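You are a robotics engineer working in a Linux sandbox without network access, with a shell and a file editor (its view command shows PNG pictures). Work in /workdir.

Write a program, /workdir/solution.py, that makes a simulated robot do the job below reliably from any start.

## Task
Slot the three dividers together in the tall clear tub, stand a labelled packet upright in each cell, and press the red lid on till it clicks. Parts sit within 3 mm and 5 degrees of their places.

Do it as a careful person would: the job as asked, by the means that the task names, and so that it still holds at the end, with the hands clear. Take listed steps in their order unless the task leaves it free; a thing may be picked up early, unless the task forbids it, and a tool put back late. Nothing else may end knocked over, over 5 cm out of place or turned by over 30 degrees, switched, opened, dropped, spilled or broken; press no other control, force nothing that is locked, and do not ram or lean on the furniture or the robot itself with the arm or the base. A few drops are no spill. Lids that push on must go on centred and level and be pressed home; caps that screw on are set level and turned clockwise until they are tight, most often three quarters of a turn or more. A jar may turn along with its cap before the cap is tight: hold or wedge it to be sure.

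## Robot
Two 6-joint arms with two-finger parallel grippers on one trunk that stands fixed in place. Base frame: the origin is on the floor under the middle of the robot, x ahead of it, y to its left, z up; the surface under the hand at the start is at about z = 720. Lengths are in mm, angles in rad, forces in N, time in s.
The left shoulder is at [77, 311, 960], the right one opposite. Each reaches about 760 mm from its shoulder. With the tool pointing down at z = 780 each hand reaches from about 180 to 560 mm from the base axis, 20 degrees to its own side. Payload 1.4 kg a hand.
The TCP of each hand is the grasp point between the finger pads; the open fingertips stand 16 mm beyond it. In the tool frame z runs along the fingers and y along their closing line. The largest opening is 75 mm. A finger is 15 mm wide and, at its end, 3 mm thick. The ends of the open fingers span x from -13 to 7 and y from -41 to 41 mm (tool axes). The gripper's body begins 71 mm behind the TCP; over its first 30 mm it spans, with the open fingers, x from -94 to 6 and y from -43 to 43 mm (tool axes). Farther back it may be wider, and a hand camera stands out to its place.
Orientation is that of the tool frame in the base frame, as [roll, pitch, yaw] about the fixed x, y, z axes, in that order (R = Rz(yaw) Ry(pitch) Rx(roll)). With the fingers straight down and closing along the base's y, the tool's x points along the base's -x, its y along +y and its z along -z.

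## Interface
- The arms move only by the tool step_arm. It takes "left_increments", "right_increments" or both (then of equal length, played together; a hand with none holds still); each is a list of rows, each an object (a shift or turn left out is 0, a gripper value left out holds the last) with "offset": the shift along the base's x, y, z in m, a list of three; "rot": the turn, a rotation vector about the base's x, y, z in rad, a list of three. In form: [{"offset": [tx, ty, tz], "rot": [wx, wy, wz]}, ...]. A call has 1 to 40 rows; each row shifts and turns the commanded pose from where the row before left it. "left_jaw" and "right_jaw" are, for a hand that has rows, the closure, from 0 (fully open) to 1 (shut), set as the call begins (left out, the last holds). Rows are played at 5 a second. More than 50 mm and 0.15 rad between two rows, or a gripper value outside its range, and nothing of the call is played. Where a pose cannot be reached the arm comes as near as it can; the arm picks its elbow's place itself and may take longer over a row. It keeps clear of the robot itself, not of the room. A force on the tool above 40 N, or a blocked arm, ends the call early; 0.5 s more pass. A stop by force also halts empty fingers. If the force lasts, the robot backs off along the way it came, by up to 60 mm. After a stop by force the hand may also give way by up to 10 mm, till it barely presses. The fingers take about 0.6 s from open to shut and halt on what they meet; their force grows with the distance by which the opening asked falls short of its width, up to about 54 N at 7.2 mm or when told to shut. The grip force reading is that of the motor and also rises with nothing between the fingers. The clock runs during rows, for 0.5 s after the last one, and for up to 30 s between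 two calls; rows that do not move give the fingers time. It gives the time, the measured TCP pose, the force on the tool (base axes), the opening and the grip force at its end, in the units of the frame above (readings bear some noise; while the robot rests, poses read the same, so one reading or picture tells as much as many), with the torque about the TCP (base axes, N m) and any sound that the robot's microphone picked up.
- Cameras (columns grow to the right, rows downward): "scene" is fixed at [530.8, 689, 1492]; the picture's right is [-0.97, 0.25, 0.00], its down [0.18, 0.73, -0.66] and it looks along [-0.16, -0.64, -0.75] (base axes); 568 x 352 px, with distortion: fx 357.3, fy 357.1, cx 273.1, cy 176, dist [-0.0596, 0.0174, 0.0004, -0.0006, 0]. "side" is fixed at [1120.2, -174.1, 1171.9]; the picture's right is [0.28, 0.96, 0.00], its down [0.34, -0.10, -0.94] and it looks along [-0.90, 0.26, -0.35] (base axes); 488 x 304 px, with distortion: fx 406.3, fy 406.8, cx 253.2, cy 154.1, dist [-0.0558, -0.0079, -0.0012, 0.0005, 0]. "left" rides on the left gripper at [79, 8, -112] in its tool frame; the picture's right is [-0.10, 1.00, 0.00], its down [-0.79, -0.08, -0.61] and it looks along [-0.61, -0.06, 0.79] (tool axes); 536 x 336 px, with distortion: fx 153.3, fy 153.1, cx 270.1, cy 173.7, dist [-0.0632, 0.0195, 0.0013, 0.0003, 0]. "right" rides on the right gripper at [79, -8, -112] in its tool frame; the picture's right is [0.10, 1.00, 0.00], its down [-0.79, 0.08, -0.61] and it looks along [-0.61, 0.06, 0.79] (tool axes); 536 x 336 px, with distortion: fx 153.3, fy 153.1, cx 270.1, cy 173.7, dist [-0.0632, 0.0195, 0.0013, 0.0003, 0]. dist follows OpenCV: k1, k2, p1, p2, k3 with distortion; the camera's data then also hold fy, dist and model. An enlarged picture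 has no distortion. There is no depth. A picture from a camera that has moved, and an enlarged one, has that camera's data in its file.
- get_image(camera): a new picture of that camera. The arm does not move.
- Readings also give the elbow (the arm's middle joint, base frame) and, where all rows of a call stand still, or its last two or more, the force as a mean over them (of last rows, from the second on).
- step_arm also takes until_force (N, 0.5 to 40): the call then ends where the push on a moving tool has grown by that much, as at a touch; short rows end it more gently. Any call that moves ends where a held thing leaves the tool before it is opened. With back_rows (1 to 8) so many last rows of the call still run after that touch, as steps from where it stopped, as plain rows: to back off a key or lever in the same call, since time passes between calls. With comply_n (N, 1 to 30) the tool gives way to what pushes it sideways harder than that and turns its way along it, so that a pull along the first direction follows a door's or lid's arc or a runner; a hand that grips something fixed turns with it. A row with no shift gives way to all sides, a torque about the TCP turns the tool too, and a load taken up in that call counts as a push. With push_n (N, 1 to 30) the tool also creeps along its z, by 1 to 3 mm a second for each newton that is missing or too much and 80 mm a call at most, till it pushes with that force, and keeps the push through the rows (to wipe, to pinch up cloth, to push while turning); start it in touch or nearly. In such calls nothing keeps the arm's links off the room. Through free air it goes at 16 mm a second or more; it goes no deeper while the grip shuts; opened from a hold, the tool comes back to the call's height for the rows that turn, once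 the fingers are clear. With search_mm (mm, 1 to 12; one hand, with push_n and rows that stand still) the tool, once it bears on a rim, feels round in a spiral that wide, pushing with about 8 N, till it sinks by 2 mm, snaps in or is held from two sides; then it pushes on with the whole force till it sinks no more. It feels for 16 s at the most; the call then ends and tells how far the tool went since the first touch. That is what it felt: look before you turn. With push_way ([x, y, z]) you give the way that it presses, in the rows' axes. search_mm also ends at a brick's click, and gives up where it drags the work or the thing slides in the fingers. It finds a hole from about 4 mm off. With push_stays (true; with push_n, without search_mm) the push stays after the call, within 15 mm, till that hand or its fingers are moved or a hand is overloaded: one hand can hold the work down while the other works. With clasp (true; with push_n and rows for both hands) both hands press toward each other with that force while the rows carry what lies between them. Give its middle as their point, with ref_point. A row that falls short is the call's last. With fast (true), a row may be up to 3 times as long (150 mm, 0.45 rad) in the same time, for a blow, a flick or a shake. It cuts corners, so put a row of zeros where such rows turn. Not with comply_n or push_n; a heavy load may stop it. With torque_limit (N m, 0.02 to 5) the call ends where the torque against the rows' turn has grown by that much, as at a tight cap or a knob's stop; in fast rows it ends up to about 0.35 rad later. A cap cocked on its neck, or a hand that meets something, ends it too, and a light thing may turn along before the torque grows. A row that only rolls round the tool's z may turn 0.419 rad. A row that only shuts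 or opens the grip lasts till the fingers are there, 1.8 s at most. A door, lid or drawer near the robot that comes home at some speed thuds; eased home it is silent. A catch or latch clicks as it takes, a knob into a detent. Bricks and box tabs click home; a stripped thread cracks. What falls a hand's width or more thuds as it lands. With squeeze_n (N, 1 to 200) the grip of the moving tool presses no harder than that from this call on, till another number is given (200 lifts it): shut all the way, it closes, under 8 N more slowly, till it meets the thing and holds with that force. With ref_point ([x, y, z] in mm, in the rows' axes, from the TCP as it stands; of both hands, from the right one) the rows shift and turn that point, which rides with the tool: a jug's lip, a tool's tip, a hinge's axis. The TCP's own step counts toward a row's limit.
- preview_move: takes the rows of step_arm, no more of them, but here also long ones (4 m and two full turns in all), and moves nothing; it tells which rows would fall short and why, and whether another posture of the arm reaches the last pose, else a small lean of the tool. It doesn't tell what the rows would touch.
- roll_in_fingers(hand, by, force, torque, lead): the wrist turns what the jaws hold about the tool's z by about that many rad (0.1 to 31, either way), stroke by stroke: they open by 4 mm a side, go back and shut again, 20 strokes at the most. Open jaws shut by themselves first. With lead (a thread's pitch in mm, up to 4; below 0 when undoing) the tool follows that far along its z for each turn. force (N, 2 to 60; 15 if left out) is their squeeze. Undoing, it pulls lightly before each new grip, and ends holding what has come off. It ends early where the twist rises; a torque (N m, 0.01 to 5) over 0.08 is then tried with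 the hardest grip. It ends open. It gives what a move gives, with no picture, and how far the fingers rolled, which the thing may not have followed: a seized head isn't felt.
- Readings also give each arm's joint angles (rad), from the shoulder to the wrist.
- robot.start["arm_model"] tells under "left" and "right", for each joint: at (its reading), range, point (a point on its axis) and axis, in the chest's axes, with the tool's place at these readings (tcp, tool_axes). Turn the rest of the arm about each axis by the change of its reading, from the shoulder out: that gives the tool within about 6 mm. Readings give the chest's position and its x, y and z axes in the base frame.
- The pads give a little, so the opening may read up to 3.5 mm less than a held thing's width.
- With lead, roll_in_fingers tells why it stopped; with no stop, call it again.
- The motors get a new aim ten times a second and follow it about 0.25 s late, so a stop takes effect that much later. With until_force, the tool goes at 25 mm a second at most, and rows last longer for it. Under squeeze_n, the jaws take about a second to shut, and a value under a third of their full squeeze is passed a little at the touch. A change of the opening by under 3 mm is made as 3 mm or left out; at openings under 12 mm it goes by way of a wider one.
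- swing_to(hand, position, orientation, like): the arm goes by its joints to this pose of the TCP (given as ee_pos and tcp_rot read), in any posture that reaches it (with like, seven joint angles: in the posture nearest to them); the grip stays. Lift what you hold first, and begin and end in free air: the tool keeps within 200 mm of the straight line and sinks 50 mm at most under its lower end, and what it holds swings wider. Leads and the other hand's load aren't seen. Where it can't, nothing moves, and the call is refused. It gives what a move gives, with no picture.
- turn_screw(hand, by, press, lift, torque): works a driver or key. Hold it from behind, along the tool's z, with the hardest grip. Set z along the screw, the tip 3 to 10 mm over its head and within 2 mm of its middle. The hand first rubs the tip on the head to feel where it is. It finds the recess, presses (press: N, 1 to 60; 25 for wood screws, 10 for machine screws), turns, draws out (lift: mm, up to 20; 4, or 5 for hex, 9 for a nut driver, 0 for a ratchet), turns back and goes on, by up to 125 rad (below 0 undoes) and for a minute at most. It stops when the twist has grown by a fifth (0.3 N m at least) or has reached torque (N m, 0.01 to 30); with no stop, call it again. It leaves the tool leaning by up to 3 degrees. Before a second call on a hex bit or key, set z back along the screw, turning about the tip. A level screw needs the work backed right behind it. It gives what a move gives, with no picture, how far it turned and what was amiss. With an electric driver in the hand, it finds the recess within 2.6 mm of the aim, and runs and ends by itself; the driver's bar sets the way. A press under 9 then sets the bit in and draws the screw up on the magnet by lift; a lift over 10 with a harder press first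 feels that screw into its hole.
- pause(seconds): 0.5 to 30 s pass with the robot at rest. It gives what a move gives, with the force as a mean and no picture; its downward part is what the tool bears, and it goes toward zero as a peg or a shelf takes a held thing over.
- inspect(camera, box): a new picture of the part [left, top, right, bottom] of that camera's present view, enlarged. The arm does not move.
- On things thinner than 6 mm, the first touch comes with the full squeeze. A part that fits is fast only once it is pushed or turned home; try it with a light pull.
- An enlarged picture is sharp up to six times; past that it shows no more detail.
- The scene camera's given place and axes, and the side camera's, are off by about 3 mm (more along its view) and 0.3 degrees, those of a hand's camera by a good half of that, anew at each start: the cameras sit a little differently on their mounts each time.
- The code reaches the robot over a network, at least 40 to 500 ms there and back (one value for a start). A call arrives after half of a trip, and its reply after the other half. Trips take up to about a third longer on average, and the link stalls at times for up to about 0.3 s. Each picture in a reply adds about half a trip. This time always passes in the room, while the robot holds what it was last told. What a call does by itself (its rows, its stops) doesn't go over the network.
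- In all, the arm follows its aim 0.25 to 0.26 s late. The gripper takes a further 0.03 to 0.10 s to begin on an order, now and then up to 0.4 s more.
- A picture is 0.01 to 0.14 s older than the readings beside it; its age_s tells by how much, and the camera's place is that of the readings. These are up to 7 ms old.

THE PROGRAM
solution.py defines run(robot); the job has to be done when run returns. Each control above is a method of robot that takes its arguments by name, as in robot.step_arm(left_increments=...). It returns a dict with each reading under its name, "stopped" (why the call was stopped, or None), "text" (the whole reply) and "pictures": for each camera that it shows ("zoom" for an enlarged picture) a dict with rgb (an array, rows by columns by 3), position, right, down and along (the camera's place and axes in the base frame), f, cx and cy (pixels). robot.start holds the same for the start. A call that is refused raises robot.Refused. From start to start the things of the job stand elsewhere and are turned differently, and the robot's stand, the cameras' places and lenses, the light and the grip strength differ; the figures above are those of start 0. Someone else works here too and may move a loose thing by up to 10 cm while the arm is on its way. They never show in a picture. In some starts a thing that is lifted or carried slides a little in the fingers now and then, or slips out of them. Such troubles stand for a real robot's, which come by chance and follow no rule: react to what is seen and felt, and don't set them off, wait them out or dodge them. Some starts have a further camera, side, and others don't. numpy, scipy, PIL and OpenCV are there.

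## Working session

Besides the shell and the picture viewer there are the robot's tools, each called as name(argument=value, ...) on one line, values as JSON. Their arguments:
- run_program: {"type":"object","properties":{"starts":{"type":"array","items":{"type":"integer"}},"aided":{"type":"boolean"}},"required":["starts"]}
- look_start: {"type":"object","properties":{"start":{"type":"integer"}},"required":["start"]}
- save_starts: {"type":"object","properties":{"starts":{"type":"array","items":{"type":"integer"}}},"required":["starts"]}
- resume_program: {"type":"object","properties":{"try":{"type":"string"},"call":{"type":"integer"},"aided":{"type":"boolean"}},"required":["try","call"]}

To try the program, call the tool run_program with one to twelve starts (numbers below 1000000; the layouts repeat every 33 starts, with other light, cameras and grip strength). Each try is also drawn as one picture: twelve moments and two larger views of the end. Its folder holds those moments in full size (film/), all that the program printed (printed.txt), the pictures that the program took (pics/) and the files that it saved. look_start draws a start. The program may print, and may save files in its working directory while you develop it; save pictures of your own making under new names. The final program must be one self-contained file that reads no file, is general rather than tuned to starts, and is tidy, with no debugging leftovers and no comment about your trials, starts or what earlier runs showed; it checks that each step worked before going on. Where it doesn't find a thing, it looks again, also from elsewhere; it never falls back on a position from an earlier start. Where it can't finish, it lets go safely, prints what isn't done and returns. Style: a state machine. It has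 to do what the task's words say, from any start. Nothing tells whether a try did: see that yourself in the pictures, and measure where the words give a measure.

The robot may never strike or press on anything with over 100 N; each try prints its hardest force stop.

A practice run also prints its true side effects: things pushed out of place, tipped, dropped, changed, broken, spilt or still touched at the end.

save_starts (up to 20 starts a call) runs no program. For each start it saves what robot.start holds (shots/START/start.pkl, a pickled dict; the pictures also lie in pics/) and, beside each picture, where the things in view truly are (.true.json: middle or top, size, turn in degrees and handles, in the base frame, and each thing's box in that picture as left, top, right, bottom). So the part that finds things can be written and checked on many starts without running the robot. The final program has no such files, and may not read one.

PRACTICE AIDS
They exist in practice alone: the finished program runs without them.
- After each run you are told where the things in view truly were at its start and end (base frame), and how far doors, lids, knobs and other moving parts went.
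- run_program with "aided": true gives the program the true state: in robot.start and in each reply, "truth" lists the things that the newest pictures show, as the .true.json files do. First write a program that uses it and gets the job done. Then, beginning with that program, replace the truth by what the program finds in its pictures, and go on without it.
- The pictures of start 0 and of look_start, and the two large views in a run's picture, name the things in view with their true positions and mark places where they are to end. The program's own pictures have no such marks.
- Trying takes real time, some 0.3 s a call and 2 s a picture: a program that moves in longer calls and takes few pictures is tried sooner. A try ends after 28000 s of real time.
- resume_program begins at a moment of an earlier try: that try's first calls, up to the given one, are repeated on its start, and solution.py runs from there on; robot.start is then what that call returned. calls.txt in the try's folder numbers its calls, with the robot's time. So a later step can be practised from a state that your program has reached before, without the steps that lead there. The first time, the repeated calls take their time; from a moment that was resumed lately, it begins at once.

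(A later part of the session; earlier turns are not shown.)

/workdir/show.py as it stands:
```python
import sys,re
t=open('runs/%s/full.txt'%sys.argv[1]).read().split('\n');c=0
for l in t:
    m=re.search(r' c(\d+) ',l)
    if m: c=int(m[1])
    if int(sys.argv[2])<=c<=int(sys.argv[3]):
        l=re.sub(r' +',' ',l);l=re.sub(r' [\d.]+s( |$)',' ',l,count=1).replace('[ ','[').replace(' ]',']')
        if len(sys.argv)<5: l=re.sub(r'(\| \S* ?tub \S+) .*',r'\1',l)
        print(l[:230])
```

```bash
cd /workdir && python3 show.py 016_start9 118 135 x | cut -c1-200; echo; python3 show.py 017_start12 66 76 x; echo; python3 show.py 016_start8 492 530 | grep -v settle | cut -c1-150; echo;  python3 show.py 017_start14 540 640 | grep -v settle | cut -c1-150
```

```text
LIFT c118 
 look 29 c122 short 0.70 (s0.59/42 r0.80/42 l0.65/58) err [1.3 3.8 0.4] yaw 0.9 tilt 0.9/1
 misfit [-0.1 0.9 -88.7 109.7 1.8 97.1] gap 2.2 F [-6.4, -5.0, -2.0] slid [-0.2 0.5 0. -1.5 -0. 0.4]
CARRY c122 
 look 30 c126 short 0.65 (s0.50/36 r0.65/38 l0.70/32) err [3.5 2.8 -0.6] yaw 0.4 tilt 0.9/0 | tub 0.70 (s0.62/234 r0.71/184 l0.78/220) err [3.7 5. -0.] yaw 0.3 tilt 0.1/0
 misfit [-0.1 0.9 0.1 27.6 4.9 105.2] gap 2.2 F [0.2, 1.0, 1.6] slid [-0.2 -0.2 0. -1.1 -0.1 -0.8]
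INSERT c126 
 settle 28.1 -0.9 -> 1.0 -1.1 in 3
 look 31 c132 short 0.70 (s0.55/36 r0.73/38 l0.71/32) err [4. 4.2 -0.6] yaw 0.2 tilt 0.2/0 | tub 0.73 (s0.64/256 r0.74/222 l0.79/229) err [3.7 5. -0.] yaw 0.3 tilt 0.1/0
 misfit [-0.2 0.2 -0.1 -0.3 -1.3 106.1] gap 2.2 F [-5.5, -2.8, -0.4] slid [-0.1 0.3 -0. -0.2 -0.1 -0.]
 settle 1.8 -0.2 -> 1.0 0.3 in 1

CHOOSE c66 
APPROACH c66 tub right cost 15.1 at [544. -15.] grasp [0. 58. 98.] tilt 40 to [528. 20. 720.]
 look 20 c71 tub 0.80 (s0.90/248 r0.90/216 l0.63/290) 
GRIP c71 
 look 21 c75 tub 0.82 (s0.91/287 r0.90/277 l0.64/293) 
 settle 1.5 -4.4 -> 1.5 -4.4 in 0
 settle 0.7 2.2 -> 0.7 2.2 in 0

 look 96 c492 packet 0.64 (s0.50/17 r0.64/35 l0.52/4) err [-2.1 -0.1 0.3] yaw 0.1 tilt 0.2/0 | tub 0.79
 misfit [0.2 0.1 0.8 -0.2 1. 0.3] gap 74.5 F [7.8, 3.9, 0.9] slid 
CHOOSE c492 
APPROACH c492 lid left cost 0.1 at [542. 241.] grasp [0. 0. 33.] tilt 10 to [444. 61. 749.]
 look 97 c501 lid 0.92 (s0.90/84 r0.86/56 l0.92/76) err [-2.5 0. -0.5] yaw 0.3 tilt 0.9/1
GRIP c501 
 look 98 c505 lid 0.92 (s0.89/72 r0.84/55 l0.93/67) err [-2.6 0. -0.4] yaw 0.3 tilt 0.9/1
LIFT c508 
 look 99 c512 lid 0.94 (s0.91/70 r0.90/50 l0.93/64) err [-1.4 -1.5 1.2] yaw 0.2 tilt 0.2/0
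 misfit [0.1 -0.2 -23.8 203.3 5.3 76.1] gap 13.2 F [-0.6, 1.0, -4.0] slid [0.1 0. -0.1 1.2 0.2 0.5]
CARRY c512 
 look 100 c516 lid 0.94 (s0.90/62 r0.89/53 l0.93/64) err [-1.4 0.1 0.4] yaw -0.1 tilt 0.9/1
 misfit [0.9 -0. -0.1 -1.3 5. 76.3] gap 13.2 F [-0.1, 1.0, -0.3] slid [0. 0. -0.1 1.5 0. 0.]
INSERT c516 
 look 101 c525 MISSING lid 0.11 (s0.13/66 r0.06/55 l0.13/63) err [-3.7 1.6 -3.] yaw 0.2 tilt 5.1/16
 misfit [-4.8 1.7 0.3 -4.2 -19.4 47.] gap 14.7 F [-1.1, 3.1, 12.3] slid [0. 0. -0.1 1.5 0. 0.]

LIFT c543 
 look 105 c547 lid 0.92 (s0.86/54 r0.90/64 l0.89/63) 
 misfit [-0.1 0.5 -64.3 174.7 57.9 8.4] gap 13.3 F [-2.2, -0.3, -3.5] slid [0.3 0.6 -0.3 1.9 -0. 0.3]
CARRY c547 
 look 106 c551 lid 0.91 (s0.86/58 r0.90/62 l0.89/58) | tub 0.75
 misfit [-0. 0.5 -0.3 0.1 -0. 14.9] gap 13.3 F [-0.4, 0.4, 1.5] slid [0.3 0.7 -0.3 2. -0. 0.2]
INSERT c551 
 look 107 c557 lid 0.91 (s0.85/57 r0.89/62 l0.89/58) | tub 0.74
 misfit [-0.1 1. -0.1 0.5 1.7 16.1] gap 13.3 F [2.2, -0.1, -2.1] slid [0.3 0.7 -0.3 2. -0.1 0.]
 look 108 c564 lid 0.91 (s0.86/58 r0.90/62 l0.89/57) | tub 0.74
 misfit [-0.4 0.3 -0.2 -0.2 -0.4 19.9] gap 13.3 F [-4.3, -0.4, -1.1] slid [0.3 0.7 -0.3 1.9 -0.1 0.3]
 look 109 c568 lid 0.92 (s0.86/58 r0.90/62 l0.89/57) | tub 0.75
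 misfit [-0. 0.4 -0. -0.2 -0.6 13.4] gap 13.3 F [-4.1, -0.1, 0.8] slid [0.3 0.7 -0.2 1.9 -0.1 0.3]
 look 110 c572 lid 0.78 (s0.83/59 r0.64/62 l0.81/57) | tub 0.77
 misfit [-0.2 0.1 0. 0.8 -2.5 8.5] gap 13.3 F [4.7, 0.9, 8.3] slid [0.4 -0. -0.2 2.3 -0.1 1.]
LIFT c572 
 look 111 c576 lid 0.83 (s0.85/60 r0.73/65 l0.85/57) 
 misfit [0.1 0. 0. 1.7 -2.6 18.1] gap 13.3 F [-1.2, -0.5, -3.9] slid [0.5 0.1 -0.3 2.2 -0.1 0.8]
CARRY c576 
 look 112 c580 lid 0.88 (s0.86/58 r0.85/62 l0.85/57) | tub 0.75
 misfit [0.1 0.1 -0.1 0.4 -0.9 17.1] gap 13.3 F [10.3, 1.8, -0.6] slid [0.7 -0. -0.4 2. -0.1 0.]
INSERT c580 
 look 113 c584 lid 0.91 (s0.86/58 r0.89/62 l0.89/57) | tub 0.76
 misfit [0.4 0.2 -0.1 -0.1 0.1 17.2] gap 13.3 F [2.1, 1.2, -2.8] slid [0.7 -0. -0.4 2. -0.1 0.2]
 look 114 c589 lid 0.91 (s0.86/58 r0.89/62 l0.90/57) | tub 0.76
 misfit [0.6 0.1 -0.1 0.2 -0.7 13.9] gap 13.3 F [-4.5, -0.8, -0.1] slid [0.8 0.1 -0.5 2. -0.1 0.5]
 look 115 c593 lid 0.90 (s0.85/58 r0.89/63 l0.88/57) | tub 0.76
 misfit [-0.3 3.5 0.2 3.9 0.3 4.6] gap 13.3 F [4.9, 0.7, 5.9] slid [0.8 -3.5 -0.5 2.5 -0.1 0.5]
RELEASE c593 
CHECK c596 
 look 116 c599 lid 0.92 (s0.87/58 r0.91/77 l0.89/64) | tub 0.79
 misfit [0. 3.7 0. 4.5 0.7 4.8] gap 75.1 F [1.6, 0.1, -2.8] slid 
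CHOOSE c599 
APPROACH c599 lid right cost 0.3 at [528. -137.] grasp [0. 0. 33.] tilt 25 to [0. 0. 91.]
 look 117 c604 lid 0.91 (s0.85/61 r0.91/74 l0.90/64) 
 misfit [0.1 3.7 0. 4.5 0.7 4.9] gap 40.0 F [-10.6, -3.6, -2.0] slid 
GRIP c604 
 look 118 c608 lid 0.92 (s0.85/61 r0.92/74 l0.89/64) 
 misfit [0.1 3.7 0. 4.5 0.7 4.9] gap 40.0 F [8.8, 2.6, 1.5] slid 
LIFT c611 
 look 119 c615 lid 0.92 (s0.87/48 r0.91/66 l0.89/58) 
 misfit [0.3 3.7 -0. 5.3 -0.4 22.] gap 13.3 F [-1.5, 0.5, -2.4] slid [0.2 0.1 -0. -0.5 0. 0.9]
CARRY c615 
 look 120 c619 lid 0.92 (s0.86/56 r0.91/63 l0.89/57) | tub 0.76
 misfit [0.3 0.2 -0.1 -0.6 1. 16.8] gap 13.3 F [-0.4, 0.2, 1.6] slid [0.1 0.2 -0. -0.5 -0. 1.]
INSERT c619 
 look 121 c624 lid 0.92 (s0.87/56 r0.90/63 l0.88/57) | tub 0.76
 misfit [0.2 0.3 -0. -0.5 0.9 17.3] gap 13.3 F [0.5, 1.7, -2.7] slid [0.1 0.1 -0. -0.5 -0. 0.8]
 look 122 c629 lid 0.92 (s0.86/56 r0.91/63 l0.89/57) | tub 0.77
 misfit [0.1 0.2 0. 0.9 0.3 14.3] gap 13.3 F [-2.1, -1.5, -1.0] slid [0.1 0.2 -0. -0.5 -0. 0.9]
 look 123 c633 lid 0.92 (s0.86/53 r0.90/63 l0.90/57) | tub 0.78
 misfit [0.1 0.2 -0. 0.2 -0.1 1.5] gap 13.3 F [1.7, 0.0, 4.3] slid [0.1 0.2 -0. -0.5 -0. 1.]
RELEASE c633 
CHECK c636 
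 look 124 c639 lid 0.92 (s0.87/57 r0.91/75 l0.89/63) | tub 0.77
 misfit [-0. 0.1 -0. 0.4 0. 1.9] gap 75.1 F [-1.2, -0.3, -2.6] slid 
CHOOSE c639 
PRESS c639 
```

```bash
cd /workdir && for a in "017_start11 197 240" "017_start11 320 365" "016_start1 280 325" "016_start10 104 148" "016_start5 147 186" "016_start6 519 570" "017_start19 154 200" "017_start23 66 135"; do echo $a; python3 show.py $a | grep -o 'misfit.*' | sed 's/gap.*slid/|/; s/misfit//' | awk 'NR<=9' ; done
```

```text
017_start11 197 240
 [-0.1 0. -0.2 0.1 0.4 -0.1] | 
 [-0.4 -0.6 -56.7 -187.4 50.9 91.] | [-0.2 0.2 -0. -3.6 -0. -11.9]
 [0.4 -0.1 0.3 -0.5 1.9 104.] | [0. 0.2 -0.1 -3.3 0. -13.6]
 [0.2 -0.1 0.3 1.3 0.6 105.7] | [0.1 -0. -0.1 -3.1 0. -14.1]
 [0.2 0.4 0.1 -1.2 0.1 73.6] | [0.2 -0.2 -0.1 -2.9 0. -14.3]
 [0.1 0.3 -0. -0.8 0.2 0.8] | [0.2 -0.3 -0.1 -3. 0. -14.3]
 [0. 0.2 -0.1 -0.2 0.3 -0.1] | 
017_start11 320 365
 [0.1 -0.2 0. -0.5 0.6 0.] | 
 [0.1 0. -100.9 -39.1 -191.6 103.3] | [-0.3 0.1 0.2 -0.3 0. 0.4]
 [-0.2 1.1 -0.1 -1.6 2.4 97.4] | [-0.2 1.5 0.3 -2.1 -0. -6.3]
 [-0.2 1.5 -0.2 -0.9 0.9 104.9] | [-0.3 2.1 0.3 -2.3 -0. -7.]
 [-0.8 -0.3 -0. 0.3 -0.8 70.5] | [0. 2.1 0. -3.3 -0. -8.5]
 [-0.4 -0.1 -0.2 0.7 -0.8 1.4] | [0.1 2.3 -0. -3.4 -0. -8.8]
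 [-0.1 -0.1 -0.1 0.5 -0.7 -0.2] | 
016_start1 280 325
 [0. 0. 0.3 0.2 -0.6 0.6] | 
 [-1.1 -0.8 -157.6 243.5 4.7 101.2] | [-0.3 -0.4 0.1 0.7 0. -0.4]
 [-0.3 -0. -0.2 -2.1 -0.4 103.3] | [-0.5 -0.5 0.1 1.3 0. -0.8]
 [-0.2 -0.2 -0.4 -0.9 -0.6 103.7] | [-0.5 -0.7 0.1 1.5 -0. -1.]
 [-1.2 -1. 0.1 -3.1 -0.9 68.] | [0.6 -1.8 0. 4.8 0. -6.5]
 [-0.2 0.6 -0.2 -1.7 0.1 72.5] | [0.6 -1. -0.1 5. -0. -7.3]
 [-0.3 0. -0.2 -0.3 -0.2 72.1] | [0.6 -1.2 -0.1 5.4 -0. -7.8]
016_start10 104 148
 [0.5 -0.2 -0.3 0.4 -0.3 -0.] | 
 [0.3 0.5 81.9 -179.5 80.9 102.3] | [0.2 0.1 -0.1 -2.7 -0. -1.1]
 [-0.1 0.3 -0.1 1.5 -1.4 104.3] | [0.2 -0. -0.1 -2.4 -0. -0.6]
 [-0.1 0.3 -0.1 1.7 -1.4 104.4] | [0.2 -0.1 -0.1 -2.1 -0. -0.5]
 [-0.5 -0.1 0.4 0.8 -0.1 83.5] | [0.2 0. -0.2 -2.4 -0. -0.3]
 [-0.5 2. -0.1 -7.1 -0.4 -1.2] | [0.2 -1.7 -0.2 -8.3 0. -1.7]
 [-0. 0.3 -0.2 -5.1 -0.5 -0.1] | 
016_start5 147 186
 [0.2 0. 0. 0.3 -0.4 -0.2] | 
 [0.3 0.2 1.4 42.1 128.9 102.] | [0.3 -0.2 -0.2 -2.7 0.1 -2.3]
 [-0.5 0.1 -0.3 -1.2 -1.2 105.] | [0.2 -0. -0.1 -2. 0.1 -1.6]
 [-0.5 0.1 -0.3 -1.1 -1.3 105.] | [0.2 -0. -0.1 -2. 0.1 -1.7]
 [-0.2 3.5 0.1 -1.4 -0.3 77.3] | [0.2 -3.4 -0.1 -1. 0.1 -8.]
 [-0.1 0. 0. 0.2 -0.4 -0.2] | [0.2 -3.3 -0.1 -1.1 0.1 -8.6]
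 [0.2 -0. -0. 1. -0.1 -0.2] | 
016_start6 519 570
 [0.3 0.2 -0.2 0.2 1. 0.1] | 
 [-0.3 0.4 100.4 222.5 22. 76.5] | [0.1 0.3 -0.1 1. 0. -0.5]
 [0.6 -0.6 -0. -3. 2.1 78.3] | [0.1 -0. -0.1 1.4 0.1 -1.1]
 [-0. 19.2 0.3 -10. 0.1 18.1] | [0.7 19.6 0.1 -1.3 -0.1 -2.6]
 [-2.5 1. -1.1 -0.2 1.3 26.4] | [0.9 20.2 0.1 -1.5 -0.1 -2.1]
 [-0.3 0. -0.1 0.3 0.2 -0.3] | [1. 20.3 0.1 -1.5 -0.1 -1.8]
017_start19 154 200
 [-0.1 0. 0.1 0. -0.2 -0.1] | 
 [0.1 1. -100.5 117.1 0.7 88.1] | [-0. 1. -0. -1.3 0. -5.6]
 [0.4 -3.5 -0.3 3.7 2.2 102.3] | [-0.1 5.2 0. 0.1 -0.2 -7.6]
 [0.2 -0.6 1. 0.9 1.1 104.2] | [-0.1 5.4 0. -1.1 -0.2 -8.3]
 [0.1 0.5 0. -0.2 0.8 82.9] | [-0.1 5.2 0.1 -1.1 -0.2 -8.5]
 [-0.2 0.6 -0. -1.1 -0.9 3.1] | [-0.1 5. 0.1 -0.8 -0.2 -8.1]
 [-0. -0. 0.1 0. -0.4 -0.1] | 
017_start23 66 135
 [-0.3 0.5 6.1 -61.8 129.9 97.8] | [-0. -0.2 0.1 -1.1 0. -1.5]
 [0. -0.1 -0.3 2.3 -2.8 106.3] | [-0. -0.2 0.1 0.2 0. -0.2]
 [-0.4 0.2 0.1 -1.3 0.2 104.5] | [-0. -0.2 0.1 0.3 0. -1.]
 [-0. 5.2 0.2 -4.2 -1.8 90.6] | [-0. -5. 0.2 0.6 0.1 0.3]
 [-1.6 5.6 0.1 -4. -1.5 90.3] | [-0. -6.4 0.2 0.6 0.1 -0.]
 [-0.4 2.6 -2. -1.1 -0.9 85.2] | [-0. -6.8 0.2 0.4 0. -1.]
 [-0.4 1.1 -0.5 -1. -0.5 86.5] | [-0. -6.7 0.2 0.8 0. 0.1]
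 [0.3 0.2 0.4 0.5 0.6 0.] | [-0. -7.2 0.2 1.2 0. 0.4]
 [-0. 0.1 0.2 0.3 0.6 0.] | 
```

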